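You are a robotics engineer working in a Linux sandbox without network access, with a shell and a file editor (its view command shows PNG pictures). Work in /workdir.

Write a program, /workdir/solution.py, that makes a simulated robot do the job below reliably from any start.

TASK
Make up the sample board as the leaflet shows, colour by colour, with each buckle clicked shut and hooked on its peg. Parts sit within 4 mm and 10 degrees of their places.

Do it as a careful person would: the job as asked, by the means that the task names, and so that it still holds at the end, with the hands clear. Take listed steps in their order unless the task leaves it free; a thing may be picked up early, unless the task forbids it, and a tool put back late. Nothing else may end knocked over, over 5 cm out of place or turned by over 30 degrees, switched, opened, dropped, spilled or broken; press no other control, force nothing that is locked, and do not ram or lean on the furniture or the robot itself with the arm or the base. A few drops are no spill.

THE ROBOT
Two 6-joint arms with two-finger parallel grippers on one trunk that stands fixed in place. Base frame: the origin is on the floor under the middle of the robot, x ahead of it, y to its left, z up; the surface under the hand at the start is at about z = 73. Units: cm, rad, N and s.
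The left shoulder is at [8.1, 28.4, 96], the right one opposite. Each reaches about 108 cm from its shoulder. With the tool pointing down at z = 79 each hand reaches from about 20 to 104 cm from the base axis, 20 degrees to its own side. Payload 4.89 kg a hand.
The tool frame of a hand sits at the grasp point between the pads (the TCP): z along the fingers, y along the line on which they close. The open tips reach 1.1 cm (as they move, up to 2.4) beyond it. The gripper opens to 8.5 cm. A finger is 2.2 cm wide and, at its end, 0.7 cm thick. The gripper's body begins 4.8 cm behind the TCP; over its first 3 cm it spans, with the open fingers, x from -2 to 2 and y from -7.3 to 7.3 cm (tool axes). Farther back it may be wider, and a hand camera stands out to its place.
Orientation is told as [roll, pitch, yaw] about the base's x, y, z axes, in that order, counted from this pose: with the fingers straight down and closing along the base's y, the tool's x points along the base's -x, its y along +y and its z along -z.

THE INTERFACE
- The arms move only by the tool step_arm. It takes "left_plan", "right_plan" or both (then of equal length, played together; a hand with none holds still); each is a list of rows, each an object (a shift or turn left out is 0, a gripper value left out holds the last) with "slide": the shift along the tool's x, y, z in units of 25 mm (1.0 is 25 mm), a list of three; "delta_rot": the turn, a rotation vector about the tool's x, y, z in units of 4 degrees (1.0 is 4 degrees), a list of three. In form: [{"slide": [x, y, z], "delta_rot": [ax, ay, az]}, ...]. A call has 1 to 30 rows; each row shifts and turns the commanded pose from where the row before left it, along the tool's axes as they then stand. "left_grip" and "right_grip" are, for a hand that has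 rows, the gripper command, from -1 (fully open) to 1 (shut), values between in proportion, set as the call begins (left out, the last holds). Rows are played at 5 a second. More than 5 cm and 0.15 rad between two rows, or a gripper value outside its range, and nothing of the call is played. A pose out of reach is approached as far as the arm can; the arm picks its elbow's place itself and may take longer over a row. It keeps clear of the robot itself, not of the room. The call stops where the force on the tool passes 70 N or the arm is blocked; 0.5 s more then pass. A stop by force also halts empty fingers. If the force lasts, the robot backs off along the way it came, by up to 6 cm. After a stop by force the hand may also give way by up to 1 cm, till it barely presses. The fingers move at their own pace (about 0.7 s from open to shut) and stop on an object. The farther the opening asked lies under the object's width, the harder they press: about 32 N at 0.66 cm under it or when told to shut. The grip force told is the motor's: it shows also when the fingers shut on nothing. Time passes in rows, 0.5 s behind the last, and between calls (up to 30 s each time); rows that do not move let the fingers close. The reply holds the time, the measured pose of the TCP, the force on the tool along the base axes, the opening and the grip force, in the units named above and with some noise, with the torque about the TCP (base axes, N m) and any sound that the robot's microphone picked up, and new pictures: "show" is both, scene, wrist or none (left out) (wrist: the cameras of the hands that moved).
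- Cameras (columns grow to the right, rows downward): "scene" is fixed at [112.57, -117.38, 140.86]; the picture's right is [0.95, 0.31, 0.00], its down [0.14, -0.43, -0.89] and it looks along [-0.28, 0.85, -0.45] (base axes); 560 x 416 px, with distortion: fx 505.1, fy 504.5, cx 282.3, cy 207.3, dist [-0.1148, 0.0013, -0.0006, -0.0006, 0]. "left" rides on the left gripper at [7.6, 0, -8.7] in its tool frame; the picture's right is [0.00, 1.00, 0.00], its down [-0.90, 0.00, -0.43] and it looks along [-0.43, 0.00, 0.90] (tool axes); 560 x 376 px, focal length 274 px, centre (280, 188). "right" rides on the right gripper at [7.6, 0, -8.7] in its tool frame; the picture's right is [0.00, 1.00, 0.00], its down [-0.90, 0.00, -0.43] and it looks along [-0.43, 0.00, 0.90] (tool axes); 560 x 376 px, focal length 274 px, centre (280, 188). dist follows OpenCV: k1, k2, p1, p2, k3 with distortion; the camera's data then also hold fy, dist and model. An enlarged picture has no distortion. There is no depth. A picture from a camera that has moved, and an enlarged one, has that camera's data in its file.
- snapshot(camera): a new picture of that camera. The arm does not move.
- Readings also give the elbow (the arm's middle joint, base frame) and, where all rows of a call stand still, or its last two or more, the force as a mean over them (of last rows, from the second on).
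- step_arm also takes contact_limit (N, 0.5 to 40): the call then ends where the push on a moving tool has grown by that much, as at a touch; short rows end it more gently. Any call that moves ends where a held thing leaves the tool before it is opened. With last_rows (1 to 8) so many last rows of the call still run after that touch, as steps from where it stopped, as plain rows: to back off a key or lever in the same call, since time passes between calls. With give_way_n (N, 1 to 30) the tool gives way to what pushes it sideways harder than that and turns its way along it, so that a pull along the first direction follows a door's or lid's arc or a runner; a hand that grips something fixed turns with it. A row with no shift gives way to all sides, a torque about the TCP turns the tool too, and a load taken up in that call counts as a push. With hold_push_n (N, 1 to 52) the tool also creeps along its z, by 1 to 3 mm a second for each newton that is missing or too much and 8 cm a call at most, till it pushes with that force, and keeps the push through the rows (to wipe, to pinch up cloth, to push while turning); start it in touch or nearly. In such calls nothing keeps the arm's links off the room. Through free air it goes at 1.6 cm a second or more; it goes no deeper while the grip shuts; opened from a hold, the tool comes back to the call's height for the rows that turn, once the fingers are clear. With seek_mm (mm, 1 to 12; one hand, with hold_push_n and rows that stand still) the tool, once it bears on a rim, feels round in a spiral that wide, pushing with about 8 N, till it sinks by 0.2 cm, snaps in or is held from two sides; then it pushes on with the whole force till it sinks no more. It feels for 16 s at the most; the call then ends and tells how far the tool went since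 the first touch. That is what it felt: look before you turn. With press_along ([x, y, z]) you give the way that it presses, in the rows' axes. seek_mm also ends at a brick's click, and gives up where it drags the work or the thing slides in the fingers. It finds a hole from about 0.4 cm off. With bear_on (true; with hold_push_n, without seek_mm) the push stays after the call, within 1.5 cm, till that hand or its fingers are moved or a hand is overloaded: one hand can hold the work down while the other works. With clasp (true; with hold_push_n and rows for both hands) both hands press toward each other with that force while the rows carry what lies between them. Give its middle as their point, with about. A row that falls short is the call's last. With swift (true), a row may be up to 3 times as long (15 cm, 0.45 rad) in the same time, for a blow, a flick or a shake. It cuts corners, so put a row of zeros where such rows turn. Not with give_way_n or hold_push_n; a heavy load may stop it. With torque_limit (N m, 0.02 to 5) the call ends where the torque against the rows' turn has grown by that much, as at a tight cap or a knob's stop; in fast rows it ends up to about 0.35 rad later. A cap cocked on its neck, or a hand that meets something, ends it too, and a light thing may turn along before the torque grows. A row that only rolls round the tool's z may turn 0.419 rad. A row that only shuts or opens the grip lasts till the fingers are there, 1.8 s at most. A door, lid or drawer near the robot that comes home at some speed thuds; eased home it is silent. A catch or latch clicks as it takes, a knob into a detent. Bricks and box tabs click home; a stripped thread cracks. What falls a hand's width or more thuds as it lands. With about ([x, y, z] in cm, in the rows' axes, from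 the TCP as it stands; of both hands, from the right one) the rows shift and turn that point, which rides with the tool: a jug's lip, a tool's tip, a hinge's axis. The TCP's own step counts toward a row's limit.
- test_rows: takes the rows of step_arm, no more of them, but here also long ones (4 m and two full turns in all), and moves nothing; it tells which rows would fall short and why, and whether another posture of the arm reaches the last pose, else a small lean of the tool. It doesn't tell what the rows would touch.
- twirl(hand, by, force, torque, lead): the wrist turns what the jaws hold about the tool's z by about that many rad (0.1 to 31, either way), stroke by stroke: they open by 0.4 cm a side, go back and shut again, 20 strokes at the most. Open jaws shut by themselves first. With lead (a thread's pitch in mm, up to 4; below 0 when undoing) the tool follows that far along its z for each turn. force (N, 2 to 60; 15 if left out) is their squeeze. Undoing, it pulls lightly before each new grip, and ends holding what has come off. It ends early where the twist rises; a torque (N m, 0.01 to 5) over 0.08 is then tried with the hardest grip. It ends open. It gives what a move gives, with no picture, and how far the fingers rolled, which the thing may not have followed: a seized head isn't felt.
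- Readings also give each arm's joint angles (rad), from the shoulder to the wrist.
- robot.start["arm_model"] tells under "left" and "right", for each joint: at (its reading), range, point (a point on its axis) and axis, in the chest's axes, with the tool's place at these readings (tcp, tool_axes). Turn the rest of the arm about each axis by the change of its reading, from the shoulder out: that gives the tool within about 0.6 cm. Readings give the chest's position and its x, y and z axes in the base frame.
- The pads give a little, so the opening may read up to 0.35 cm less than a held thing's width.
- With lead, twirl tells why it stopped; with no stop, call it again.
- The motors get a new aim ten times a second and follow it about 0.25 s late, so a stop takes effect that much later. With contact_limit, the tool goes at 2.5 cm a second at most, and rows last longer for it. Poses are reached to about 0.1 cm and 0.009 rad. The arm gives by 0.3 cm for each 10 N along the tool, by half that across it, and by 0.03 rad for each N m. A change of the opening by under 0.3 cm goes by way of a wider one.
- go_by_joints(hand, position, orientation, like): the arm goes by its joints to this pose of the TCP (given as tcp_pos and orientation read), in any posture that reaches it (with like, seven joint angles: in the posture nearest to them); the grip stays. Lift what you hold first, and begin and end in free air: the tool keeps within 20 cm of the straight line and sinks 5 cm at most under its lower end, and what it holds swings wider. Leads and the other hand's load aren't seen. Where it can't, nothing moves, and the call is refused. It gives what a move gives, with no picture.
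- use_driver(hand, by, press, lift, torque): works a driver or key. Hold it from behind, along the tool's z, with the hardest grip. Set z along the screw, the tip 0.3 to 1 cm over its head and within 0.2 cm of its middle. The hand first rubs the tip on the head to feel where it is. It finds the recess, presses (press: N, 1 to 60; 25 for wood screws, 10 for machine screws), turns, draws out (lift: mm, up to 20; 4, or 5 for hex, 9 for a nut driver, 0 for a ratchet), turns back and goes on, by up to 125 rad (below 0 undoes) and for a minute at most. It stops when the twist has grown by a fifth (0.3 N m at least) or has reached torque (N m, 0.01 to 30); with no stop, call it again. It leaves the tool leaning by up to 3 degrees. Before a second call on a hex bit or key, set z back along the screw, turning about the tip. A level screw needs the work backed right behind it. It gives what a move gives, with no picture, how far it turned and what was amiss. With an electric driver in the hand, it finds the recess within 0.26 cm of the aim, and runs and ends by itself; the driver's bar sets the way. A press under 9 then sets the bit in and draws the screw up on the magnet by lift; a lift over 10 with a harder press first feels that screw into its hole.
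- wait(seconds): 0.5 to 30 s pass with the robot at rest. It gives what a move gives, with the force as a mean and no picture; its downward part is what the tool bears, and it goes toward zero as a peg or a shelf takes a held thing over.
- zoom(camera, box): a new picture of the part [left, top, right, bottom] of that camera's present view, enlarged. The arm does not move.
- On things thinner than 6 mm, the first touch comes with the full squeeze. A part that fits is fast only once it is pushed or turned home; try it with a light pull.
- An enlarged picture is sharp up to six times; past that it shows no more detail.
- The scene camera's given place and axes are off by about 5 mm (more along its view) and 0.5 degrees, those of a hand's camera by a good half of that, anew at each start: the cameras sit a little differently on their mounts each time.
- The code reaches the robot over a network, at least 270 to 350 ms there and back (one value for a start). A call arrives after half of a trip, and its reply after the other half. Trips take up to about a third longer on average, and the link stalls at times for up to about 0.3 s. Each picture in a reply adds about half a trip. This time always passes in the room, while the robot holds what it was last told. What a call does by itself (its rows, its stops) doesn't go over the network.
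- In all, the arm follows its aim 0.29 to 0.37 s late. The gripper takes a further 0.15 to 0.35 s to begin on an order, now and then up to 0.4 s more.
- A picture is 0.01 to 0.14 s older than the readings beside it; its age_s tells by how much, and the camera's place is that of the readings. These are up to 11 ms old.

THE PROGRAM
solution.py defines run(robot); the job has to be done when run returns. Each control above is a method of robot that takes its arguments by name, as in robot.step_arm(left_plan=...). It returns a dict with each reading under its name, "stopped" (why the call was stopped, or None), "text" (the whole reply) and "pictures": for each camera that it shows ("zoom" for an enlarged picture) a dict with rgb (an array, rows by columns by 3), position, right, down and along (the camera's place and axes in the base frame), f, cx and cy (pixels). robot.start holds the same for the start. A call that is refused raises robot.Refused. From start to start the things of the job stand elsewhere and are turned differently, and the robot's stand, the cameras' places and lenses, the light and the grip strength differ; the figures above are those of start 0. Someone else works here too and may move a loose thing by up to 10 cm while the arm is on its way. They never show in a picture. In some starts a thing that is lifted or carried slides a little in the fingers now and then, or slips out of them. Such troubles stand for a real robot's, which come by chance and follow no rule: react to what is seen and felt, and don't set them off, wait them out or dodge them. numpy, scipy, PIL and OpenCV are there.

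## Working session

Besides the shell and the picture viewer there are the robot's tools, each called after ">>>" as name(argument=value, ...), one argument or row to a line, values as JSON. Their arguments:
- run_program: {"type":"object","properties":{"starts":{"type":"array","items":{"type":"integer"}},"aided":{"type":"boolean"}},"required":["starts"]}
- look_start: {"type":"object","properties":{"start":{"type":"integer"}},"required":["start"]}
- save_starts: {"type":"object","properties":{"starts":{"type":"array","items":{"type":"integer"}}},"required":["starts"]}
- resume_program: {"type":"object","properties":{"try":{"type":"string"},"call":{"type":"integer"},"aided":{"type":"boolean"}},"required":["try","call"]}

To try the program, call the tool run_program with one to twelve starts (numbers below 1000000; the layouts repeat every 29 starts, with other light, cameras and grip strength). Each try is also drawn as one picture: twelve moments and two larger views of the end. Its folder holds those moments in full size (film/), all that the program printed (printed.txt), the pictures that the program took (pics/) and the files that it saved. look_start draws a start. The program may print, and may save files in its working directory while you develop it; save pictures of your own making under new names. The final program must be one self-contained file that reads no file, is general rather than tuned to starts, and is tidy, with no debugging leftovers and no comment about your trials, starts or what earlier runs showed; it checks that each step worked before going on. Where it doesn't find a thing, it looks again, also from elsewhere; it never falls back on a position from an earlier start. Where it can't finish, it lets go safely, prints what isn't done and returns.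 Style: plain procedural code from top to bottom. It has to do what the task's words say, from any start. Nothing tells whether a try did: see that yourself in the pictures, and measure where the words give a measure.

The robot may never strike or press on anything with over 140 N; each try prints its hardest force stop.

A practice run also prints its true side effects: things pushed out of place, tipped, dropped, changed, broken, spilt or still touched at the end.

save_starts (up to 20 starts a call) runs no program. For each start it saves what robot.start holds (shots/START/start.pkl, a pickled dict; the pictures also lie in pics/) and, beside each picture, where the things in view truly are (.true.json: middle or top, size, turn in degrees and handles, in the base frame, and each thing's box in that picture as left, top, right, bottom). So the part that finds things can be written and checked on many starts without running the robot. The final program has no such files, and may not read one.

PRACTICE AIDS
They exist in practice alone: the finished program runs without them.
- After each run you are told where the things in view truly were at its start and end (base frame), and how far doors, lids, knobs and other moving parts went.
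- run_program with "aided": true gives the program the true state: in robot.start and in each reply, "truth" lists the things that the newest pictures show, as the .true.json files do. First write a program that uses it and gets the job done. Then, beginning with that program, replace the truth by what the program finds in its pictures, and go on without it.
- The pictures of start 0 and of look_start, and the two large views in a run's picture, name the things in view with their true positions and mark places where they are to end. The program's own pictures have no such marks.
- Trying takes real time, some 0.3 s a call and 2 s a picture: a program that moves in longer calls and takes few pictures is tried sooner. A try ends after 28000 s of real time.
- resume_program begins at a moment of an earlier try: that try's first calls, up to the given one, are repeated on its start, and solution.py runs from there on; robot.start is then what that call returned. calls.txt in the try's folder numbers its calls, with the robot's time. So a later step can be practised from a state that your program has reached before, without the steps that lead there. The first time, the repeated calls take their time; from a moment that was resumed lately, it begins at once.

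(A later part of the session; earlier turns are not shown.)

```bash
cd /workdir && cat src/36_parts* src/40_plan* src/45_look*
```

```text
# ---------------------------------------------------------------- finding the parts

def top_faces(kind):
    return [piece[piece[:, 2] == piece[:, 2].max()] for piece in SHAPES[kind]]


def part_matches(view, part, pose, reach):
    """Edge pairs for a part's outline and top face. A black part may shine as light as the table."""
    colour, kind = part
    image, hidden = channel(view, colour), view['hidden']
    if part == SIGN:
        image = np.clip(image - np.median(image[::4, ::4]), 0, 0.24)
        return [match(view, falling(image) if reach > 0.3 else contrast(view, image), SHAPES[kind], pose, reach, hidden,
                      lambda x, y, z: (z > 1) | (abs(x) > 4.4))]
    if colour != 'black' and reach > 0.3:
        return [match(view, falling(image), SHAPES[kind], pose, reach, hidden)]
    groups = [(contrast(view, None if colour == 'black' else image), SHAPES[kind])]
    groups += [(contrast(view), top_faces(kind))] * (kind != 'toggle')
    return [match(view, measure, pieces, pose, reach, hidden) for measure, pieces in groups]


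def fit_part(views, part, guess, slack=FLAT, reaches=FINE, frame=None, least_seen=0.6):
    """A part's pose near the guess, and how well it agrees with the pictures (0 to 1)."""
    if part[1] == 'toggle' and guess[2, 2] > 0.9:
        slack = (*slack[:5], 1e-4)
    if part == SIGN:
        reaches = (0.6, 0.5) + reaches
    pose, score = fit(lambda pose, reach: [pairs for view in views for pairs in part_matches(view, part, pose, reach)],
                      guess, slack, reaches, frame, least_seen)
    view = views[0]
    inside = silhouette(view, SHAPES[part[1]], pose)
    return pose, score * (colour_within(view, inside, view['hidden']) == part[0])


def fit_either_way(view, part, guess):
    """Like fit_part; a socket, which looks much the same from both ends, is also tried back to front."""
    guesses = [guess] + [guess @ turn(Z * np.pi) @ shift(y=y) for y in (0, 1.1)] * (part[1] == 'socket')
    return max((fit_part([view], part, guess, FLAT, COARSE[1:]) for guess in guesses), key=lambda entry: entry[1])


def cutout(view, point, radius, scale=10):
    """A small view round a point, with so many pixels per cm."""
    zoom, size = scale / pixels_per_cm(view, point), int(2 * radius * scale)
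    offset = size / 2 - project(view, point) * zoom
    warp = np.column_stack([np.eye(2) * zoom, offset])
    rgb = cv2.GaussianBlur(view['rgb'], (0, 0), 0.4 / zoom) if zoom < 0.6 else view['rgb']
    return {'pose': view['pose'], 'f': view['f'] * zoom, 'centre': view['centre'] * zoom + offset,
            'rgb': cv2.warpAffine(rgb, warp, (size, size), borderMode=cv2.BORDER_REPLICATE),
            'hidden': cv2.warpAffine(view['hidden'], warp, (size, size), flags=cv2.INTER_NEAREST, borderValue=1)}


def edge_field(image, floor):
    """The direction of the image's edges as a two-channel field, the same for a rise as for a fall."""
    dx, dy = (cv2.Sobel(image.astype(np.float32), -1, a, b, scale=1 / 8) for a, b in ((1, 0), (0, 1)))
    field = np.dstack([dx * dx - dy * dy, 2 * dx * dy]) / (dx * dx + dy * dy + floor ** 2)[..., None]
    return cv2.GaussianBlur(field, (0, 0), 1.2)


def search(view, part, guesses, centre, radius):
    """Slides each guessed pose over the picture, up to radius (cm) from the centre; the best fitting come first."""
    colour, kind = part
    extent = np.linalg.norm(np.ptp(np.vstack(SHAPES[kind]), axis=0)) / 2 + 0.4
    window, stamp = cutout(view, centre, extent + radius), cutout(view, centre, extent)
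    field = edge_field(channel(window, colour), 0.012) * (grown(window['hidden'], 1) == 0)[..., None]
    shapes = [SHAPES[kind]] + [top_faces(kind)] * (colour == 'black' and kind != 'toggle')
    found = []
    for guess in guesses:
        guess = shift(*(centre - middle(part, guess))[:2]) @ guess
        drawn = sum(silhouette(stamp, pieces, guess) for pieces in shapes).astype(np.float32)
        pattern = edge_field(cv2.GaussianBlur(drawn, (0, 0), 0.7), 0.1)
        _, score, _, spot = cv2.minMaxLoc(cv2.matchTemplate(field, pattern, cv2.TM_CCORR) / ((pattern ** 2).sum() + 1))
        seen = middle(part, guess)
        found.append((score, shift(*on_level(window, project(stamp, seen) + spot, seen[2]) - seen) @ guess))
    return [pose for _, pose in sorted(found, key=lambda entry: -entry[0])]


def resting_poses(kind, height, fallen):
    """The ways in which a part can stand on a level, or lie on it once fallen."""
    tipped = shift(z=WIDTH[kind] / 2) @ turn(X * np.pi / 2) if fallen else np.eye(4)
    count = 24 if kind == 'sign' else 1 if kind == 'toggle' and not fallen else 48
    return [standing(0, 0, height, yaw) @ tipped for yaw in np.arange(count) * np.pi / 24]


def sightings(view, part, height, fallen=False):
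    """Scores and poses of everything in the view that looks like the part on that level."""
    guesses = resting_poses(part[1], height, fallen)
    least = 0 if part[0] == 'black' else {'socket': 6, 'clip': 5, 'toggle': 1, 'sign': 3}[part[1]]
    return [fit_part([view], part, guess)[::-1]
            for point, area in blobs(view, part[0], middle(part, guesses[0])[2]) if area > least
            for guess in search(view, part, guesses, point, 3)[:2]]


def find_hole(view, pose):
    """The bearing of a standing toggle's cross hole, and how distinctly its rim shows (0 to 1)."""
    toward = view['pose'][:3, 3] - pose[:3, 3]
    bearings = np.arctan2(toward[1], toward[0]) + np.radians(np.arange(-60, 61))
    light, ring = np.log(view['rgb'].sum(2) + 20), np.arange(24) * np.pi / 12

    def circle(radius):
        angles = bearings[:, None] + radius * np.cos(ring) / 0.95
        heights = np.broadcast_to(HOLE_HEIGHT + radius * np.sin(ring), angles.shape)
        return sample(light, project(view, pose[:3, 3] + np.dstack([0.95 * np.cos(angles), 0.95 * np.sin(angles), heights])))

    depth = np.clip((circle(0.41) - circle(0.25)) / 0.2, -1, 1).mean(1)
    peak = depth > depth.max() - 0.2
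    return bearings[peak].mean(), depth.max() * (not peak[0] and not peak[-1])


# ---------------------------------------------------------------- choosing grasps

HOVER = 4.5
LANE = 3.75


def grasp_at(point, heading, lean, lowest, width, cost=0.0, skew=0.0):
    """A way to hold a part. The pads' middle line passes through the point, the camera lies opposite the
    heading and the pads' lower corner is at the given height. With skew, the closing pads turn the part."""
    back = (point[2] - lowest - 1.1 * abs(np.sin(lean))) / np.cos(lean) - tip_length(width)
    tool, approach = (standing(*point, heading + extra) @ turn(-Y * lean) @ DOWN @ shift(z=back) for extra in (0, skew))
    return {'tool': tool, 'approach': approach, 'width': width, 'spare': round(4 * abs(np.tan(skew)), 1),
            'cost': cost + 0.8 * abs(lean) + 4 * abs(skew)}


@functools.lru_cache(None)
def grasps(kind, seating):
    """Ways to hold a part, the best first: those that can seat it, or all that can move it."""
    leans, width = np.radians(np.arange(-50, 51, 5)), WIDTH[kind]
    if kind == 'toggle':
        ways = [grasp_at((0, 0, 2.3), heading, lean, 1.5 - 0.6 * abs(np.sin(lean)), width)
                for heading in np.radians(np.arange(0, 360, 15)) for lean in leans[2:-2:2]]
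    elif kind == 'sign':
        ways = [grasp_at((x, 0, 5), heading, lean, 3.3, width, abs(x) / 8)
                for heading in (0, np.pi) for lean in np.radians(np.arange(-65, 66, 5)) for x in (0, -2, 2, -4, 4)]
    else:
        spots = {'socket': ((1.3, 0), (-0.55, 0.25), (-1.7, 0.6)), 'clip': ((-1.7, 0),)}[kind]
        skews = np.radians((0,) if seating else (0, -8, 8, -16, 16))
        ways = [grasp_at((0, y, 0.9), heading, lean, 0.25, width, cost, skew)
                for heading in (-np.pi / 2, np.pi / 2) for lean in leans for y, cost in spots for skew in skews]
        if not seating:
            length, spots = {'socket': (5.0, (0, -1.4, 1.4)), 'clip': (6.0, (0,))}[kind]
            ways += [grasp_at((x, 0, 0.9), heading, lean, 0.25, length, 0.3 + abs(x) / 5, skew)
                     for heading in (0, np.pi) for lean in leans for x in spots for skew in skews]
    return sorted(ways, key=lambda way: way['cost'])


def effort(world, hand, tool, opening, boxes, floor):
    """How awkward it is to work at a tool pose, coming from above; inf where it can't be done."""
    points = hand_points(round(opening, 1))
    clear, state = room(world, hand, tool, points, boxes)
    if clear < 0.15 or apply(tool, points)[:, 2].min() < floor + 0.1:
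        return np.inf
    if any(room(world, hand, raised(tool, height), points, boxes)[0] < 0.15 for height in (1.5, HOVER)):
        return np.inf
    return 1.5 * max(0, 0.9 - clear) + 2 * max(0, 0.6 - state['bend']) + 2 * max(0, abs(state['roll']) - 2.6)


def on_board(world, point):
    x, y, z = apply(inv(world['board']), point)
    return abs(x) < 15 and abs(y) < 8.8 and z > -0.4


def pick_effort(world, hand, part, pose, way):
    """The effort of picking a part up from a pose, and how far to open the fingers for it."""
    aboard = on_board(world, pose[:3, 3])
    boxes, floor = obstacles(world, (part, 'slab') if aboard else (part,)), TABLE + BOARD_HEIGHT * aboard
    for extra, penalty in ((1.5, 0), (0.9, 0.5)):
        opening = way['width'] + way['spare'] + extra
        cost = effort(world, hand, pose @ way['approach'], opening, boxes, floor)
        if cost < np.inf:
            return cost + penalty, opening
    return np.inf, None


def seat_effort(world, hand, part, tool_on_part):
    """The effort of seating a part that is held so, and its seat (of two, where it may face either way)."""
    colour, kind = part
    boxes, floor = obstacles(world, (part, 'slab')), TABLE + BOARD_HEIGHT
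    options = []
    for place in [seat(part)] + [seat(part) @ turn(Z * np.pi)] * (kind in ('toggle', 'sign')):
        stops = (0, -LANE) if kind == 'clip' else (0,)
        options.append((max(effort(world, hand, world['board'] @ place @ shift(y=y) @ tool_on_part,
                                   WIDTH[kind] + 0.9, boxes, floor) for y in stops), place))
    return min(options, key=lambda option: option[0])


def direct_plan(world, part, pose, seatable=None):
    """The best way to take the part from the pose straight to its seat, or None."""
    best = {'cost': np.inf}
    for way, hand in seatable or itertools.product(grasps(part[1], True), world['hands']):
        if way['cost'] >= best['cost']:
            break
        if posture(world['arms'][hand], pose @ way['approach']):
            cost, opening = pick_effort(world, hand, part, pose, way)
            cost += way['cost'] + 0.1 * (hand != world['active'])
            if cost < best['cost']:
                cost += seat_effort(world, hand, part, way['tool'])[0]
            if cost < best['cost']:
                best = {'cost': cost, 'part': part, 'hand': hand, 'way': way, 'opening': opening, 'spot': None}
    return best if best['cost'] < np.inf else None


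def free_spots(world, part):
    """Free places on the table among those where things stood, the roomiest and nearest first."""
    known = np.array(world['ground'])
    grid = np.mgrid[known[:, 0].min():known[:, 0].max():2, known[:, 1].min():known[:, 1].max():2].reshape(2, -1).T
    boxes, spots = obstacles(world, (part,)), []
    for x, y in grid[Delaunay(known).find_simplex(grid) >= 0]:
        clear = distance(np.array([[x, y, TABLE + 0.6]]), boxes, 8)
        far = min(np.hypot(*((x, y) - world['arms'][hand]['base'][:2])) for hand in world['hands'])
        if clear > 4.5:
            spots.append((clear - abs(far - 70) / 12, x, y))
    return [(x, y, TABLE) for _, x, y in sorted(spots, reverse=True)]


def spot_for(world, hand, part, tool_on_part, width, wanted):
    """A free pose on the table where a part held so can be put down and which is wanted, or None."""
    boxes = obstacles(world, (part,))
    for point in free_spots(world, part)[:80]:
        poses = [standing(*point, yaw) for yaw in np.radians(np.arange(0, 360, 20))]
        costs = [effort(world, hand, pose @ tool_on_part, width + 1.5, boxes, TABLE) for pose in poses]
        for index in np.argsort(costs):
            if costs[index] < 1.5 and wanted(poses[index]):
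                return poses[index]
    return None


def staged_plan(world, part, wanted=None):
    """A way to bring the part to a free place from which it can be seated (or which is wanted), or None."""
    pose = world['parts'][part]
    if wanted is None:
        seatable = [(way, hand) for way, hand in itertools.product(grasps(part[1], True), world['hands'])
                    if seat_effort(world, hand, part, way['tool'])[0] < np.inf]

        def wanted(spot):
            return seatable and direct_plan(world, part, spot, seatable[:40]) is not None

    picks = []
    for way, hand in itertools.product(grasps(part[1], False), world['hands']):
        if posture(world['arms'][hand], pose @ way['approach']):
            cost, opening = pick_effort(world, hand, part, pose, way)
            if cost < np.inf:
                picks.append({'cost': cost + way['cost'], 'part': part, 'hand': hand, 'way': way, 'opening': opening})
    for pick in sorted(picks, key=lambda pick: pick['cost'])[:4]:
        spot = spot_for(world, pick['hand'], part, pick['way']['tool'], pick['way']['width'], wanted)
        if spot is not None:
            return {**pick, 'spot': spot}
    return None


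def clearing_plan(world, part):
    """A way to move the nearest loose neighbour that can be moved away from the part, or None."""
    place = world['parts'][part][:3, 3]
    loose = [near for near in world['parts'] if near not in (part, SIGN) and near not in world['seated']]
    for near in sorted(loose, key=lambda near: np.linalg.norm(world['parts'][near][:3, 3] - place)):
        if np.linalg.norm(world['parts'][near][:3, 3] - place) < 13:
            plan = staged_plan(world, near, lambda spot: np.linalg.norm(spot[:3, 3] - place) > 15)
            if plan:
                return plan
    return None


def choose(world, todo):
    """The next move for one of these parts: straight to its seat, else to a better place, else clearing round it."""
    plans = [plan for plan in (direct_plan(world, part, world['parts'][part]) for part in todo) if plan]
    if plans:
        return min(plans, key=lambda plan: plan['cost'])
    for planner, part in itertools.product((staged_plan, clearing_plan), todo):
        plan = planner(world, part) if (planner, part) != (staged_plan, SIGN) else None
        if plan:
            return plan
    return None


# ---------------------------------------------------------------- looking round

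def bearing_to(world, hand, point):
    return np.arctan2(*(point - world['arms'][hand]['base'])[1::-1])


def reach_to(world, hand, point):
    return np.linalg.norm((point - world['arms'][hand]['base'])[:2])


def viewpoint(target, span, bearing, tilt, roll):
    """The tool pose from which the camera, span away, sees the target clear of the fingers."""
    sight = turn(Z * bearing) @ turn(-Y * tilt)
    tool = sight @ turn(Z * roll) @ turn(Y * 0.21) @ DOWN
    return shift(*target + sight[:3, 2] * span - (tool @ CAMERA)[:3, 3]) @ tool


def look_at(world, target, radius, span, tilt, bearing=None, roll=0.0, hands=None, subject=None):
    """An enlarged view round the target, from as near to the wanted distance and side as a hand can get."""
    boxes, screens = np.array(obstacles(world)), np.array(obstacles(world, (subject, 'slab')))
    options = []
    for hand, lean, swing, farther in itertools.product(hands or world['hands'], (0, -0.15, 0.15, 0.3, 0.5, 0.7),
                                                        np.arange(-9, 10) / 3, (0, 6, 14, 25)):
        side = (bearing_to(world, hand, target) if bearing is None else bearing) + swing
        cost = (3 * abs(lean) + abs(swing) * (1 if bearing is None else 2.5) + farther / 10
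                + 0.4 * (hand != world['active']) + reach_to(world, hand, target) / 40)
        options.append((cost, hand, span + farther, side, tilt + lean))
    refusals = 0
    for _, hand, *placing in sorted(options):
        tool = viewpoint(target, *placing, roll)
        points = np.vstack([hand_points(round(opening_of(world, hand), 1)), load_points(world, hand)])
        clear, state = room(world, hand, tool, points, boxes)
        if clear < 2.5 or state['bend'] < 0.35 or apply(tool, points)[:, 2].min() < TABLE + 8.5:
            continue
        sight = np.linspace(target, (tool @ CAMERA)[:3, 3], 40)
        if distance(sight[np.linalg.norm(sight - target, axis=1) > 0.6 * radius], screens) > 0.5:
            try:
                travel(world, hand, tool)
                return take_view(world, hand, around(target, radius))
            except NoWay:
                refusals += 1
        if refusals > 8:
            break
    raise NoWay('no hand can get a view of the place')


def look_out(world, hand, bearing, radius):
    """A wide view from high above the table."""
    base = world['arms'][hand]['base']
    travel(world, hand, standing(*base[:2], TABLE + 38, bearing) @ shift(radius) @ turn(-Y * 0.4) @ DOWN)
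    return take_view(world, hand)


def move_board(world, pose):
    """Takes the board's new pose; what is seated on it moves along."""
    for part in world['seated']:
        world['parts'][part] = pose @ inv(world['board']) @ world['parts'][part]
    world['board'] = pose


def find_board(world):
    """Finds the board in the first pictures or else by looking round, and with it the hands that can work there."""
    first = [make_view(world, hand, world['reply']['pictures'][hand]) for hand in HANDS]
    later = (look_out(world, *lookout) for lookout in (('right', 0.45, 50), ('left', 0, 50), ('left', -0.6, 50),
                                                       ('right', -0.1, 50), ('left', 0.6, 38), ('right', -0.6, 38),
                                                       ('right', 0.3, 32), ('left', -0.3, 32)))
    for view in itertools.chain(first, later):
        pose = spot_board(world, view)
        if pose is not None:
            world['board'] = pose
            nearest, second = sorted(HANDS, key=lambda hand: reach_to(world, hand, pose[:3, 3]))
            world['hands'] = [nearest] + [second] * int(reach_to(world, second, pose[:3, 3]) < 96)
            return
    raise Trouble('the board is nowhere to be seen')


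def find_leaflet(world):
    """Finds the leaflet behind the board, to keep clear of it. Returns the view that shows it."""
    centre, seen = world['board'][:3, 3], []
    for (swing, short), hand in itertools.product(((0, 22), (0.25, 32), (-0.25, 32)), world['hands']):
        view = look_out(world, hand, bearing_to(world, hand, centre) + swing,
                        np.clip(reach_to(world, hand, centre) - short, 32, 64))
        seen.append((*spot_leaflet(world, view), view))
        if seen[-1][1] > 0.78:
            break
    pose, score, view = max(seen, key=lambda entry: entry[1])
    if score < 0.6:
        raise Trouble('the leaflet is nowhere to be seen')
    world['leaflet'] = pose
    return view


def refind_board(world, hands=None):
    """Looks at the whole board from above, takes its pose and returns the view."""
    for radius, span, tilt in ((19, 32, 0.25), (27, 42, 0.35), (36, 46, 0.6)):
        view = look_at(world, world['board'][:3, 3], radius, span, tilt, hands=hands)
        pose = spot_board(world, view)
        if pose is not None:
            move_board(world, pose)
            move_board(world, fit_board(world, view, pose, FINE)[0])
            return view
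    raise Trouble('the board is no longer to be seen')


def calibrate_camera(world, hand):
    """Views the board from four sides to learn how the hand's camera sits."""
    for _ in range(4):
        views = [refind_board(world, [hand])]
        centre = world['board'][:3, 3]
        for tilt, swing, roll in ((0.3, 0, 1.4), (0.8, 0.5, 0), (0.3, 0, -1.4)):
            views.append(look_at(world, centre, 15, 30, tilt, bearing_to(world, hand, centre) + swing, roll, [hand]))
        before = world['board'], world['mounts'][hand]
        if calibrate(world, hand, views) < 0.05:
            return
        world['board'], world['mounts'][hand] = before
    raise Trouble('the views of the %s camera do not agree' % hand)


def masked(world, view, part=None):
    """The view with the other parts and the leaflet hidden too."""
    leaflet = silhouette(view, [LEAFLET], world['leaflet'] @ turn(-X * LEAFLET_LEAN))
    return {**view, 'hidden': cover(world, view, part) | leaflet * (part is None)}


def scan(world, view, parts, dropped=False):
    """Notes where the view shows any of these parts: as they stood on the table or, once dropped, lying anyhow."""
    free = masked(world, view)
    on_table = {**free, 'hidden': free['hidden'] | grown(silhouette(view, [SLAB] + FITTINGS, world['board']), 1)}
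    on_slab = {**free, 'hidden': free['hidden'] | grown(silhouette(view, PATCHES, world['board']), 3)}
    found = []
    for part in parts:
        places = [(on_table, TABLE + 0.5 * (part == SIGN), False)]
        if dropped:
            places += [(on_slab, TABLE + BOARD_HEIGHT, False)]
            places += [(on_table, TABLE, True), (on_slab, TABLE + BOARD_HEIGHT, True)] * (part[1] in ('toggle', 'sign'))
        for seen, height, fallen in places:
            found += [(score + 0.15 * (part == SIGN), part, pose) for score, pose in sightings(seen, part, height, fallen)
                      if on_board(world, middle(part, pose) * [1, 1, 0] + Z * (TABLE + 2)) == (seen is on_slab)]
    for score, part, pose in sorted(found, key=lambda entry: -entry[0]):
        others = [box(known, np.vstack(SHAPES[near[1]])) for near, known in world['parts'].items()]
        if score > 0.55 and part not in world['parts'] and distance(middle(part, pose)[None], others) > 0.6:
            note(world, part, pose)
            world['unsure'].add(part)


def note(world, part, pose):
    """Takes a part's pose. A sign that stands upright off the board has its rest under it."""
    world['parts'][part] = pose
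    if part == SIGN and pose[2, 2] > 0.9 and not on_board(world, pose[:3, 3]):
        world['rest'] = pose


def forget(world, part):
    """Notes that a part is not where it was thought to be."""
    if part in world['parts']:
        world['last'][part] = middle(part, world['parts'].pop(part))
    world['seated'].discard(part)


def missing(world):
    held = [held[0] for held in world['held'].values() if held]
    return [part for part in PARTS if part not in world['parts'] and part not in held and part not in world['given_up']]


def confirm(world, part):
    """Looks closely at a part; a toggle is seen from the side till its hole shows. Forgets a part that is not there."""
    pose = world['parts'][part]
    upright_toggle = part[1] == 'toggle' and pose[2, 2] > 0.9
    radius, tilt = {'toggle': (3, 0.85 if upright_toggle else 0.3), 'sign': (8, 0.6)}.get(part[1], (5, 0.25))
    bearing = None
    if part == SIGN and pose[2, 2] > 0.9:
        outward = bearing_to(world, world['hands'][0], pose[:3, 3])
        bearing = outward + wrap(2 * (yaw_of(pose) + np.pi / 2 - outward)) / 2
    for swing in (1.2, -2.3, 0.6, 1.2):
        view = masked(world, look_at(world, middle(part, pose), radius, 16 + 2 * radius, tilt, bearing, subject=part), part)
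        bearing = np.arctan2(*(pose - view['pose'])[1::-1, 3]) + swing
        fitted, score = fit_either_way(view, part, pose)
        hole, depth = find_hole(view, fitted) if upright_toggle else (None, 1)
        if score > (0.4 if part == SIGN else 0.6) and depth > 0.7:
            note(world, part, standing(*fitted[:3, 3], hole + np.pi / 2) if upright_toggle else fitted)
            world['unsure'].discard(part)
            return
        if score < 0.25:
            break
    forget(world, part)


def find_parts(world):
    """Looks for the missing parts: first where they were last, then all round the board, closer and from aside."""
    table = shift(*world['board'][:2, 3], TABLE) @ turn(Z * yaw_of(world['leaflet']))
    places = [(point * [1, 1, 0] + Z * TABLE, radius, 20 + radius, tilt, True)
              for radius, tilt in ((13, 0.15), (19, 0.55)) for part, point in world['last'].items() if part in missing(world)]
    places += [(apply(table, (x, y, 0)), 17, 40, 0.25, bool(world['last']))
               for x, y in ((28, 7), (28, -17), (0, -17), (-28, -17), (-28, 7), (0, 7))]
    places += [(apply(table, (x, y, 0)), 14, 33, 0.5, True)
               for y, xs in ((-7, range(-42, 43, 21)), (14, range(42, -43, -21)), (-28, range(-42, 43, 21))) for x in xs]
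    for point, radius, span, tilt, dropped in places[:9]:
        if not missing(world):
            break
        try:
            scan(world, look_at(world, point, radius, span, tilt), missing(world), dropped)
            for part in [part for part in world['unsure'] if part[0] == 'black' and part in world['parts']]:
                confirm(world, part)
        except NoWay:
            continue
```

```bash
cd /workdir && cat src/50_work* src/60_main* dev/log.py dev/lib.py dev/ed.py dev/build.py dev/fake.py dev/plantest.py
```

```text
# ---------------------------------------------------------------- picking and placing

ENTRY = 1.55


def name(part):
    return ' '.join(part)


def descend(world, hand, goal, touch=3.5):
    """Goes straight to the goal, slower at the end. Returns whether it met something on the way."""
    start = tool_pose(world, hand)
    near = raised(goal, np.clip(start[2, 3] - goal[2, 3], 0, 0.8))
    return follow(world, hand, line(start, near, 0.5) + line(near, goal, 0.25), touch)


def rise(world, hand, height=HOVER):
    slide(world, hand, raised(tool_pose(world, hand), height), 1.0)


def corners(part, pose):
    """Points round a part, with a margin."""
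    points = np.vstack(SHAPES[part[1]])
    return apply(pose, block(*np.column_stack([points.min(0) - 0.6, points.max(0) + 0.6]).ravel()))


def check_part(world, view, part):
    """Refits a part that should lie where it was; one that does not is forgotten."""
    known, view = world['parts'][part], masked(world, view, part)
    if part in world['unsure']:
        pose, score = fit_either_way(view, part, known)
    else:
        pose, score = fit_part([view], part, known, FLAT, COARSE[1:], least_seen=0.3)
    if score < (0.3 if part == SIGN else 0.5) or gap(pose, known)[0] > 1.5:
        forget(world, part)
        raise Trouble('the %s is not where it should be' % name(part))
    note(world, part, pose)
    world['unsure'].discard(part)
    return pose


def check_board(world, view):
    """Refits the board in a view from close by. Returns whether it is still about where it was."""
    pose, score = fit_board(world, view, world['board'], FINE, (0.3, 0.3, 1e-3, 1e-4, 1e-4, 0.01))
    if score > 0.6:
        move_board(world, pose)
    return score > 0.6


def check_grip(world, hand):
    """Measures how the held part sits in the fingers; it may have slid along the pads or turned between them."""
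    (part, grip), tool = world['held'][hand], tool_pose(world, hand)
    view = masked(world, take_view(world, hand, corners(part, tool @ grip)), part)
    guess, pads = view['tool'] @ grip, view['tool'] @ shift(z=tip_length(WIDTH[part[1]]) - 0.8)
    pose, score = fit_part([view], part, guess, (0.04, 0.02, 0.03, 0.003, 0.004, 0.004), FINE, pads, 0.4)
    starts = [np.eye(4)] + [shift(x, 0, z) @ turn(Y * angle) for x, z, angle in
                            itertools.product((0, -0.6, 0.6), (0, 0.6), (0, -0.25, 0.25))] * int(score < 0.6)
    slid, better = max((fit_part([view], part, pads @ start @ inv(pads) @ guess, (0.5, 0.02, 0.5, 0.005, 0.15, 0.01),
                                 COARSE[1:], pads, 0.4) for start in starts), key=lambda entry: entry[1])
    if max(score, better) < 0.3:
        raise Trouble('the %s is not seen in the fingers' % name(part))
    world['held'][hand] = part, inv(view['tool']) @ (slid if better > score + 0.12 else pose)


def pick(world, plan):
    """Takes a part up as planned, after a last look from just above it."""
    part, hand, way = plan['part'], plan['hand'], plan['way']
    set_fingers(world, hand, plan['opening'])
    travel(world, hand, raised(world['parts'][part] @ way['approach'], HOVER))
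    expected = world['parts'][part]
    pose = check_part(world, take_view(world, hand, corners(part, expected)), part)
    if gap(pose, expected)[0] > 0.6 or gap(pose, expected)[1] > 0.15:
        world['unsure'].add(part)
        raise Trouble('the %s lies otherwise than thought' % name(part))
    goal = pose @ way['approach']
    settle(world, hand, raised(goal, HOVER), 0.15)
    if descend(world, hand, goal):
        rise(world, hand)
        world['unsure'].add(part)
        raise Trouble('the fingers met something beside the %s' % name(part))
    settle(world, hand, goal, 0.1)
    x, _, z = (inv(tool_pose(world, hand)) @ goal)[:3, 3]
    width = set_fingers(world, hand, 0)
    if not way['width'] - 0.55 < width < way['width'] + 0.3:
        set_fingers(world, hand, plan['opening'])
        rise(world, hand)
        forget(world, part)
        raise Trouble('the fingers did not close on the %s' % name(part))
    forget(world, part)
    world['held'][hand] = part, shift(x, 0, z) @ inv(way['tool'])
    rise(world, hand)


def release(world, hand, level):
    """Lets go of a part that stands on that level, and draws the hand back."""
    part, grip = world['held'][hand]
    pose = tool_pose(world, hand) @ grip
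    set_fingers(world, hand, opening_of(world, hand) + 1.0)
    world['held'][hand], world['parts'][part] = None, standing(*pose[:2, 3], level, yaw_of(pose))
    world['unsure'].discard(part)
    rise(world, hand)


def put_down(world, hand, spot=None):
    """Sets the held part on a free place of the table."""
    part, grip = world['held'][hand]
    if spot is None:
        spot = spot_for(world, hand, part, inv(grip), opening_of(world, hand), lambda spot: True)
    if spot is None:
        raise Trouble('no free place for the %s' % name(part))
    travel(world, hand, raised(spot @ inv(grip), HOVER))
    check_grip(world, hand)
    descend(world, hand, raised(spot @ inv(world['held'][hand][1]), -0.3))
    release(world, hand, TABLE)
    world['unsure'].add(part)


def click(world, hand, home):
    """Pushes the held clip along the board into its socket till it snaps."""
    snaps = world['snaps']
    slide(world, hand, home(-0.6), 0.3, touch=10)
    for depth in np.arange(0, 0.9, 0.15):
        if world['snaps'] == snaps:
            slide(world, hand, home(depth), 0.15, touch=10)
    return world['snaps'] > snaps


def fit_in(world, hand, place):
    """One try to bring the held part from above its place into it. Returns whether it went home."""
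    part, grip = world['held'][hand]
    target = world['board'] @ place
    if part[1] == 'clip':
        target = world['parts'][part[0], 'socket'] @ shift(y=-SHUT)

    def home(ahead):
        return target @ shift(y=ahead) @ inv(grip)

    goal = home(-LANE if part[1] == 'clip' else 0)
    settle(world, hand, raised(goal, HOVER), 0.2)
    if descend(world, hand, raised(goal, ENTRY)):
        return False
    settle(world, hand, raised(goal, ENTRY), 0.05)
    slide(world, hand, raised(goal, -0.3), 0.2, touch=4)
    above = tool_pose(world, hand)[2, 3] - goal[2, 3]
    if above > 0.4:
        return False
    if part[1] != 'clip':
        return True
    target = raised(target, above + 0.1)
    goal = home(-LANE)
    settle(world, hand, goal, 0.05)
    if click(world, hand, home):
        return True
    slide(world, hand, goal, 0.3)
    return False


def seat_part(world, hand):
    """Brings the held part to its place on the board, seats it, lets go and checks it."""
    part = world['held'][hand][0]
    for _ in range(6):
        cost, place = seat_effort(world, hand, part, inv(world['held'][hand][1]))
        if cost == np.inf:
            break
        above = raised(world['board'] @ place @ shift(y=-LANE * (part[1] == 'clip')) @ inv(world['held'][hand][1]), HOVER)
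        travel(world, hand, above)
        steady = check_board(world, take_view(world, hand))
        check_grip(world, hand)
        if not steady:
            refind_board(world, [hand])
        elif fit_in(world, hand, place):
            release(world, hand, TABLE + BOARD_HEIGHT)
            view = take_view(world, hand)
            check_board(world, view)
            check_seat(world, view, part)
            return
        else:
            rise(world, hand, above[2, 3] - tool_pose(world, hand)[2, 3])
    raise Trouble('the %s does not go into its place as it is held' % name(part))


def check_seat(world, view, part):
    """Measures a part against its place on the board; only one that sits right counts as seated."""
    world['seated'].discard(part)
    error = inv(world['board'] @ seat(part)) @ check_part(world, view, part)
    twist = wrap(2 * yaw_of(error)) / 2 if part[1] in ('toggle', 'sign') else yaw_of(error)
    if np.linalg.norm(error[:3, 3]) > 0.37 or abs(twist) > np.radians(8):
        raise Trouble('the %s does not sit right' % name(part))
    world['seated'].add(part)


# ---------------------------------------------------------------- the job

def get_ready(world):
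    """Finds the board, the leaflet and the parts, and learns how the cameras sit."""
    find_board(world)
    view = find_leaflet(world)
    for hand in world['hands']:
        calibrate_camera(world, hand)
    view['pose'] = camera_at(world, view['hand'], view['tool'])['pose']
    world['leaflet'] = fit_leaflet(world, view, world['leaflet'])[0]
    find_parts(world)
    world['ground'] = [pose[:2, 3] for pose in world['parts'].values()]


def due(world):
    """The parts of the leaflet's first step that is not done yet."""
    waiting = [part for part in PARTS if part not in world['seated'] and part not in world['given_up']]
    return [part for part in waiting if part[1] == waiting[0][1]]


def advance(world):
    """Does the next thing that the job needs."""
    for hand in HANDS:
        if world['held'][hand]:
            put_down(world, hand)
    find_parts(world)
    if missing(world):
        raise Trouble('not found: ' + ', '.join(map(name, missing(world))))
    for part in due(world):
        if part in world['unsure'] and part[1] in ('toggle', 'sign'):
            confirm(world, part)
    if missing(world):
        return
    plan = choose(world, due(world))
    if plan is None:
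        raise Trouble('no hand can take the next part')
    pick(world, plan)
    if plan['spot'] is None:
        seat_part(world, plan['hand'])
    else:
        put_down(world, plan['hand'], plan['spot'])


def run(robot):
    chest = np.array(robot.start['chest position'])
    world = {'robot': robot, 'reply': robot.start, 'snaps': 0, 'active': None,
             'arms': {hand: read_arm(robot.start['arm_model'][hand], chest) for hand in HANDS},
             'mounts': {hand: np.zeros(6) for hand in HANDS}, 'held': dict.fromkeys(HANDS),
             'parts': {}, 'last': {}, 'seated': set(), 'unsure': set(), 'given_up': set()}
    get_ready(world)
    troubles = 0
    while due(world) and troubles < 3 and world['reply']['clock'] < 1100:
        try:
            advance(world)
        except Trouble as trouble:
            print(trouble)
            troubles += 1
    for hand in HANDS:
        park(world, hand)
import pickle as _pk, time as _tm
_V=[]; _T={}; _L=open('log.txt','w'); _W={}
_N={(c,k):c+' '+n for c in COLOURS for k,n in (('socket','buckle socket'),('clip','buckle clip'),('toggle','cord toggle'))}; _N[SIGN]='blue sign'
np.set_printoptions(precision=2,suppress=True,linewidth=200)
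def _log(*a):
    w=_W.get('w'); _L.write('%6.1f c%d v%d '%(w['reply']['clock'] if w else 0,_W.get('n',0),len(_V)-1)+' '.join(map(str,a))+'\n'); _L.flush()
def _err(part,P):
    t=_T.get(_N[part]); 
    if not t or t['_v']!=len(_V): return ''
    m=middle(part,P); return 'err %s yaw %.0f tilt %s/%.0f'%(m-t['centre'],(np.degrees(yaw_of(P))-t['yaw']+90)%180-90,t['tilt'],np.degrees(np.arccos(np.clip(P[2,2],-1,1))))
class _R:
    def __init__(s,r): s.r=r; s.start=r.start; s.Refused=r.Refused
    def __getattr__(s,k):
        def f(*a,**kw):
            _W['n']=_W.get('n',0)+1; rep=getattr(s.r,k)(*a,**kw)
            for t in rep.get('truth') or []:
                if rep.get('pictures'): _T[t['name']]=dict(t,_v=len(_V)+1)
            heard=[l for l in rep['text'].split('\n') if 'heard' in l]
            if rep.get('stopped') or heard: _log('  !',(rep.get('stopped') or '').replace('the force on the tool changed by as much as was asked; the commanded pose now lies on the row\'s line, as far along as the tool got','touch'),*heard,[np.array(rep[h+'_contact_force']) for h in HANDS if h+'_plan' in kw])
            return rep
        return f
def _wrap(fn,after,before=None):
    f=globals()[fn]
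    def g(*a,**k):
        if a and isinstance(a[0],dict) and 'robot' in a[0]: _W['w']=a[0]
        b=before(*a,**k) if before else None
        try: r=f(*a,**k)
        except Trouble as e:
            if not hasattr(e,'seen'): e.seen=1; _log('TROUBLE',fn,e)
            raise
        after(r,b,*a,**k); return r
    globals()[fn]=g
def _tv(v,b,w,*a,**k): _V.append(({**v,'rgb':np.round(v['rgb']).astype('u1')},_pk.loads(_pk.dumps({k:x for k,x in w.items() if k!='robot' and k!='reply'}|{'reply':{k:x for k,x in w['reply'].items() if k!='pictures'}}))))
_wrap('take_view',_tv)
_S=[]
_wrap('fit_part',lambda r,*a,**k:_S.append(round(float(r[1]),2)))
_wrap('fit_board',lambda r,*a,**k:_S.append(round(float(r[1]),2)))
_clr=lambda *a,**k:_S.clear()
_wrap('calibrate',lambda r,b,w,h,vs:_log('cal',h,round(r,3),w['board'][:2,3],np.degrees(yaw_of(w['board'])).round(2)))
_wrap('spot_leaflet',lambda r,b,*a:_log('leaflet',r[0] is not None and r[0][:2,3],round(r[1],2)))
_wrap('scan',lambda r,b,w,*a:set(w['parts'])-b and _log('scan',[name(p) for p in w['parts'] if p not in b]),lambda w,*a:set(w['parts']))
_wrap('confirm',lambda r,b,w,p:_log('confirm',name(p),_S,_err(p,w['parts'][p]) if p in w['parts'] else 'LOST'),_clr)
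_wrap('choose',lambda r,b,w,t:_log('PLAN',r and (name(r['part']),r['hand'],'cost %.1f lean %.0f'%(r['cost'],np.degrees(np.arccos(-r['way']['tool'][2,2]))),r['spot'] is not None and r['spot'][:2,3]),'%.1fs'%(_tm.process_time()-b)),lambda *a:_tm.process_time())
_wrap('check_part',lambda r,b,w,v,p:_log(' part',name(p),_S,'moved',(r-b)[:2,3],_err(p,r)),lambda w,v,p:(_S.clear(),w['parts'][p])[1])
_wrap('check_board',lambda r,b,w,v:_log(' board',_S,(inv(b)@w['board'])[:2,3],np.degrees(yaw_of(inv(b)@w['board'])).round(2)),lambda w,v:(_S.clear(),w['board'])[1])
_wrap('check_grip',lambda r,b,w,h:_log(' grip',_S[0],max(_S[1:],default=0),'slid',(w['held'][h][1]-b)[:3,3],np.degrees(rotvec(w['held'][h][1]@inv(b))).round(1),_err(w['held'][h][0],tool_pose(w,h)@w['held'][h][1])),lambda w,h:(_S.clear(),w['held'][h][1])[1])
_E=[]
def _fo(r,b,w,h,poses,*a,**k): _E.append((tool_pose(w,h)-poses[-1])[:3,3])
_wrap('follow',_fo)
_wrap('settle',lambda r,b,w,h,g,*a:len(_E)>1 and _log('  settle',*a,b,*_E),lambda w,h,g,*a:(_E.clear(),(tool_pose(w,h)-g)[:3,3])[1])
def _rel(w,h):
    p,g=w['held'][h]; return (inv(w['board']@seat(p))@tool_pose(w,h)@g)[:3,3]
_wrap('fit_in',lambda r,b,w,h,*a:_log(' fit_in',r,_rel(w,h),np.array(w['reply'][h+'_contact_force'])))
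_wrap('check_seat',lambda r,b,w,v,p:_log('SEATED',name(p),(inv(w['board']@seat(p))@w['parts'][p])[:2,3],np.degrees(yaw_of(inv(w['board']@seat(p))@w['parts'][p])).round(1)))
for _f in ('pick','seat_part','put_down','advance','get_ready','refind_board'): _wrap(_f,lambda *a,**k:None)
_run=run
def run(robot):
    try: _run(_R(robot))
    finally:
        _log('END'); _pk.dump({'views':_V,'truth':_T},open('views.pkl','wb'))
import sys,glob,pickle,time; sys.path.insert(0,'/workdir/dev')
from util import save,tile
from truth import *
for f in sorted(glob.glob('/workdir/src/*.py')): exec(compile(open(f).read(),f,'exec'))
np.set_printoptions(precision=3,suppress=True,linewidth=200)
def dataset(path):
    D=pickle.load(open(path+'/views.pkl','rb'))
    for tag,v in D['views']: v['rgb']=v['rgb'].astype('f4')
    return D
def draw(view,items=(),scale=1):
    im=np.clip(view['rgb'],0,255).astype('u1')
    im=cv2.resize(im,None,fx=scale,fy=scale,interpolation=cv2.INTER_CUBIC)
    for pieces,pose in items:
        P,N=outline(view,pieces,pose)
        for u in (project(view,apply(pose,P))+.5)*scale-.5: cv2.circle(im,tuple(np.round(u*16).astype(int).tolist()),10,(0,255,255),-1,cv2.LINE_AA,4)
    return im
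NAMES={(c,k):c+' '+n for c in COLOURS for k,n in (('socket','buckle socket'),('clip','buckle clip'),('toggle','cord toggle'))}
NAMES['blue','sign']='blue sign'
BYNAME={v:k for k,v in NAMES.items()}
def true_pose(T,part):
    t=T[NAMES[part]]; return standing(*t['centre'][:2],73.5 if part[1]=='sign' else 73,np.radians(t['yaw']))
def logged(path):
    D=pickle.load(open(glob.glob('/workdir/runs/'+path)[0]+'/views.pkl','rb'))
    for v,w in D['views']: v['rgb']=v['rgb'].astype('f4')
    return D
def crop(v,items,pt,r=5,size=400):
    u=project(v,pt); h=r*pixels_per_cm(v,pt); sc=size/2/h
    im=draw(v,items,sc); c=((u+.5)*sc).astype(int); im=cv2.copyMakeBorder(im,size,size,size,size,cv2.BORDER_CONSTANT)
    return im[c[1]+size//2:c[1]+size//2+size,c[0]+size//2:c[0]+size//2+size]
def heldpose(v,w):
    p,g=w['held'][v['hand']]; return p,v['tool']@g
def sub(p,*pairs):
    p='/workdir/'+p; s=open(p).read()
    for a,b in zip(pairs[::2],pairs[1::2]):
        assert a in s,(p,a); s=s.replace(a,b)
    open(p,'w').write(s)
def between(p,a,b,new):
    p='/workdir/'+p; s=open(p).read(); i=s.index(a); j=s.index(b,i+1) if b else len(s); open(p,'w').write(s[:i]+new+s[j:])
import sys,glob
extra=sys.argv[1:]
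files=sorted(glob.glob('/workdir/src/*.py'))
if extra and extra[0]=='--nomain': files=[f for f in files if 'main' not in f]; extra=extra[1:]
open('/workdir/solution.py','w').write(''.join(open(f).read() for f in files)+''.join('\n\n'+open(f).read() for f in extra))
import sys; sys.path.insert(0,'/workdir/dev')
from lib import *
import lib
class Fake:
    class Refused(Exception): pass
    def __init__(s,n):
        s.start=dict(start(n)); s.state={k:v for k,v in s.start.items() if not isinstance(v,dict)}
        s.start['truth']=list(truth(n).values()); s.calls=0; s.rows=0
        s.state['stopped']=None; s.state['text']=''
    def pose(s,h):
        return shift(*s.state[h+'_tcp_pos'])@turn(Rotation.from_euler('xyz',s.state[h+'_orientation']).as_rotvec())@DOWN
    def step_arm(s,**k):
        s.calls+=1
        for h in HANDS:
            if h+'_plan' in k:
                T=s.pose(h); assert 1<=len(k[h+'_plan'])<=30
                for r in k[h+'_plan']:
                    s.rows+=1
                    d=np.array(r.get('slide',(0,0,0)))*2.5; a=np.array(r.get('delta_rot',(0,0,0)))*np.radians(4)
                    assert np.linalg.norm(d)<=5 and np.linalg.norm(a)<=.15,(d,a)
                    T=T@shift(*d)@turn(a)
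                s.state[h+'_tcp_pos']=T[:3,3].tolist(); s.state[h+'_orientation']=Rotation.from_matrix((T@DOWN)[:3,:3]).as_euler('xyz').tolist()
                if h+'_grip' in k: s.state[h+'_gripper_width']=4.27*(1-k[h+'_grip'])
        return dict(s.state)
    def pic(s,h):
        C=s.pose(h)@CAMERA
        return dict(rgb=np.zeros((376,560,3),'u1'),right=C[:3,0],down=C[:3,1],along=C[:3,2],position=C[:3,3],f=273.5,cx=280,cy=188)
    def snapshot(s,camera): return dict(s.state,pictures={camera:s.pic(camera)})
    def zoom(s,camera,box): return dict(s.state,pictures={'zoom':s.pic(camera)})
    def wait(s,seconds): return dict(s.state)
import sys; sys.path.insert(0,'/workdir/dev')
from lib import *
import os
LEAF=pickle.load(open('/workdir/dev/leaf.pkl','rb')) if os.path.exists('/workdir/dev/leaf.pkl') else {}
def true_world(s):
    T=truth(s); d=start(s); b=T['sample board']
    w={'arms':{h:read_arm(d['arm_model'][h],np.array(d['chest position'])) for h in HANDS},'held':{h:None for h in HANDS},'seated':set(),'active':'right'}
    w['board']=standing(*b['centre'][:2],TABLE+BOARD_HEIGHT,np.radians(b['yaw']))
    w['parts']={p:true_pose(T,p) for p in NAMES}; w['rest']=w['parts'][SIGN]
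    ty=0 if b['centre'][1]>30 else -np.pi/2 if s==19 else -np.pi/4
    F=standing(*b['centre'][:2],73,ty)
    back=max([15]+[apply(inv(F),p[:3,3])[1]+4 for p in w['parts'].values() if abs(apply(inv(F),p[:3,3])[0])<22])
    w['leaflet']=LEAF.get(s,F@shift(0,back))
    w['hands']=[h for h in HANDS if np.linalg.norm((w['board'][:3,3]-w['arms'][h]['base'])[:2])<108]
    w['ground']=[p[:2,3] for p in w['parts'].values()]
    return w
def tag(p): return p['part'][0][0].replace('b','k')+p['hand'][0].upper()+'%d'%round(np.degrees(np.arccos(-p['way']['tool'][2,2])))+('/%.1f'%p['cost'] if p['cost']>1.5 else '')
if __name__=='__main__':
  for s in ([int(a) for a in sys.argv[1:]] or range(29)):
    w=true_world(s); out=[]; t=time.time()
    for kind in ('socket','clip','toggle','sign'):
        for n in range(10):
            todo=[p for p in NAMES if p[1]==kind and p not in w['seated']]
            if not todo: break
            p=choose(w,todo)
            if not p: out.append('FAIL%s'%todo); break
            w['active']=p['hand']
            if p['spot'] is None: out.append(tag(p)); w['parts'][p['part']]=w['board']@seat(p['part']); w['seated'].add(p['part'])
            else: out.append('[%s%s w%.0f]'%(tag(p),p['part'][1][0] if p['part'][1]!=kind else '',p['way']['width']*10)); w['parts'][p['part']]=p['spot']
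        out.append('|')
    print('%2d'%s,*out,'%.0fs'%(time.time()-t),flush=True)
```

```bash
cd /workdir && ls runs runs/015_start0 runs/015_start3 runs/015_start0/film; cat shots/0/*.true.json shots/0/pics/*scene*.true.json 2>/dev/null | head -60
```

```text
runs:
002_start1
004_start4
005_start4
006_start1
007_start1
008_start1
009_start1
010_start1
010_start10
010_start12
010_start17
010_start19
010_start3
011_start0
011_start13
011_start16
011_start19
012_start0
012_start13
012_start16
012_start19
013_start0
013_start10
013_start19
013_start3
014_start0
014_start3
015_start0
015_start3

runs/015_start0:
calls.txt
film
film.png
log.txt
pics
printed.txt
solution.py
views.pkl

runs/015_start0/film:
00_0s.png
01_38s.png
02_76s.png
03_137s.png
04_195s.png
05_281s.png
06_392s.png
07_546s.png
08_716s.png
09_885s.png
10_1034s.png
11_1149s.png

runs/015_start3:
calls.txt
film
film.png
log.txt
pics
printed.txt
solution.py
views.pkl
{"time_s": 0.0, "things": [{"name": "sample board", "centre": [86.1, -3.4, 74.2], "size": [30.0, 17.6, 2.4], "yaw": -47.0, "tilt": 0, "foot_top_z": [73.0, 75.4], "box": [268, 202, 381, 271]}, {"name": "red buckle socket", "centre": [105.7, -31.5, 73.6], "size": [4.6, 1.3, 5.0], "yaw": -60.0, "tilt": 90, "foot_top_z": [73.0, 74.3], "box": [364, 299, 396, 321]}, {"name": "red cord toggle", "centre": [81.3, -22.1, 74.7], "size": [1.9, 1.9, 3.4], "yaw": -133.0, "tilt": 0, "foot_top_z": [73.0, 76.3], "box": [279, 256, 287, 272]}, {"name": "yellow buckle socket", "centre": [64.8, 8.7, 73.6], "size": [4.6, 1.3, 5.0], "yaw": -55.0, "tilt": 90, "foot_top_z": [73.0, 74.3], "box": [252, 197, 272, 209]}, {"name": "yellow cord toggle", "centre": [76.9, -23.2, 74.7], "size": [1.9, 1.9, 3.4], "yaw": -127.0, "tilt": 0, "foot_top_z": [73.0, 76.3], "box": [260, 255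, 268, 271]}, {"name": "green buckle socket", "centre": [107.3, -22.4, 73.6], "size": [4.6, 1.3, 5.0], "yaw": -58.0, "tilt": 90, "foot_top_z": [73.0, 74.3], "box": [378, 277, 408, 297]}, {"name": "green cord toggle", "centre": [54.5, 18.4, 74.7], "size": [1.9, 1.9, 3.4], "yaw": -88.0, "tilt": 0, "foot_top_z": [73.0, 76.3], "box": [239, 177, 245, 188]}, {"name": "black buckle socket", "centre": [63.9, 20.1, 73.6], "size": [4.6, 1.3, 5.0], "yaw": -25.0, "tilt": 90, "foot_top_z": [73.0, 74.3], "box": [261, 181, 282, 194]}, {"name": "black cord toggle", "centre": [94.4, -34.2, 74.7], "size": [1.9, 1.9, 3.4], "yaw": 27.0, "tilt": 0, "foot_top_z": [73.0, 76.3], "box": [320, 296, 330, 313]}, {"name": "blue sign", "centre": [75.8, 27.3, 76.5], "size": [12.0, 0.4, 6.0], "yaw": 20.0, "tilt": 0, "foot_top_z": [73.5, 79.5], "box": [295, 165, 333, 184]}, {"name": "red buckle clip", "centre": [66.1, -6.7, 73.6], "size": [4.6, 1.3, 6.0], "yaw": -21.0, "tilt": 90, "foot_top_z": [73.0, 74.3], "box": [233, 221, 258, 237]}, {"name": "yellow buckle clip", "centre": [86.5, -25.5, 73.6], "size": [4.6, 1.3, 6.0], "yaw": -30.0, "tilt": 90, "foot_top_z": [73.0, 74.3], "box": [284, 270, 313, 291]}, {"name": "green buckle clip", "centre": [56.2, 1.5, 73.6], "size": [4.6, 1.3, 6.0], "yaw": -65.0, "tilt": 90, "foot_top_z": [73.0, 74.3], "box": [215, 205, 236, 216]}, {"name": "black buckle clip", "centre": [96.6, -26.9, 73.6], "size": [4.6, 1.3, 6.0], "yaw": -35.0, "tilt": 90, "foot_top_z": [73.0, 74.3], "box": [325, 281, 356, 302]}, {"name": "green webbing roll", "centre": [84.4, 38.4, 76.7], "size": [9.8, 9.8, 2.5], "yaw": 45.0, "tilt": 0, "foot_top_z": [75.5, 78.0], "box": [332, 156, 349, 173]}, {"name": "sign rest", "centre": [75.8, 27.3, 73.7], "size": [8.0, 3.6, 1.4], "yaw": 20.0, "tilt": 0, "foot_top_z":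 [73.0, 74.4], "box": [301, 181, 326, 188]}]}
```

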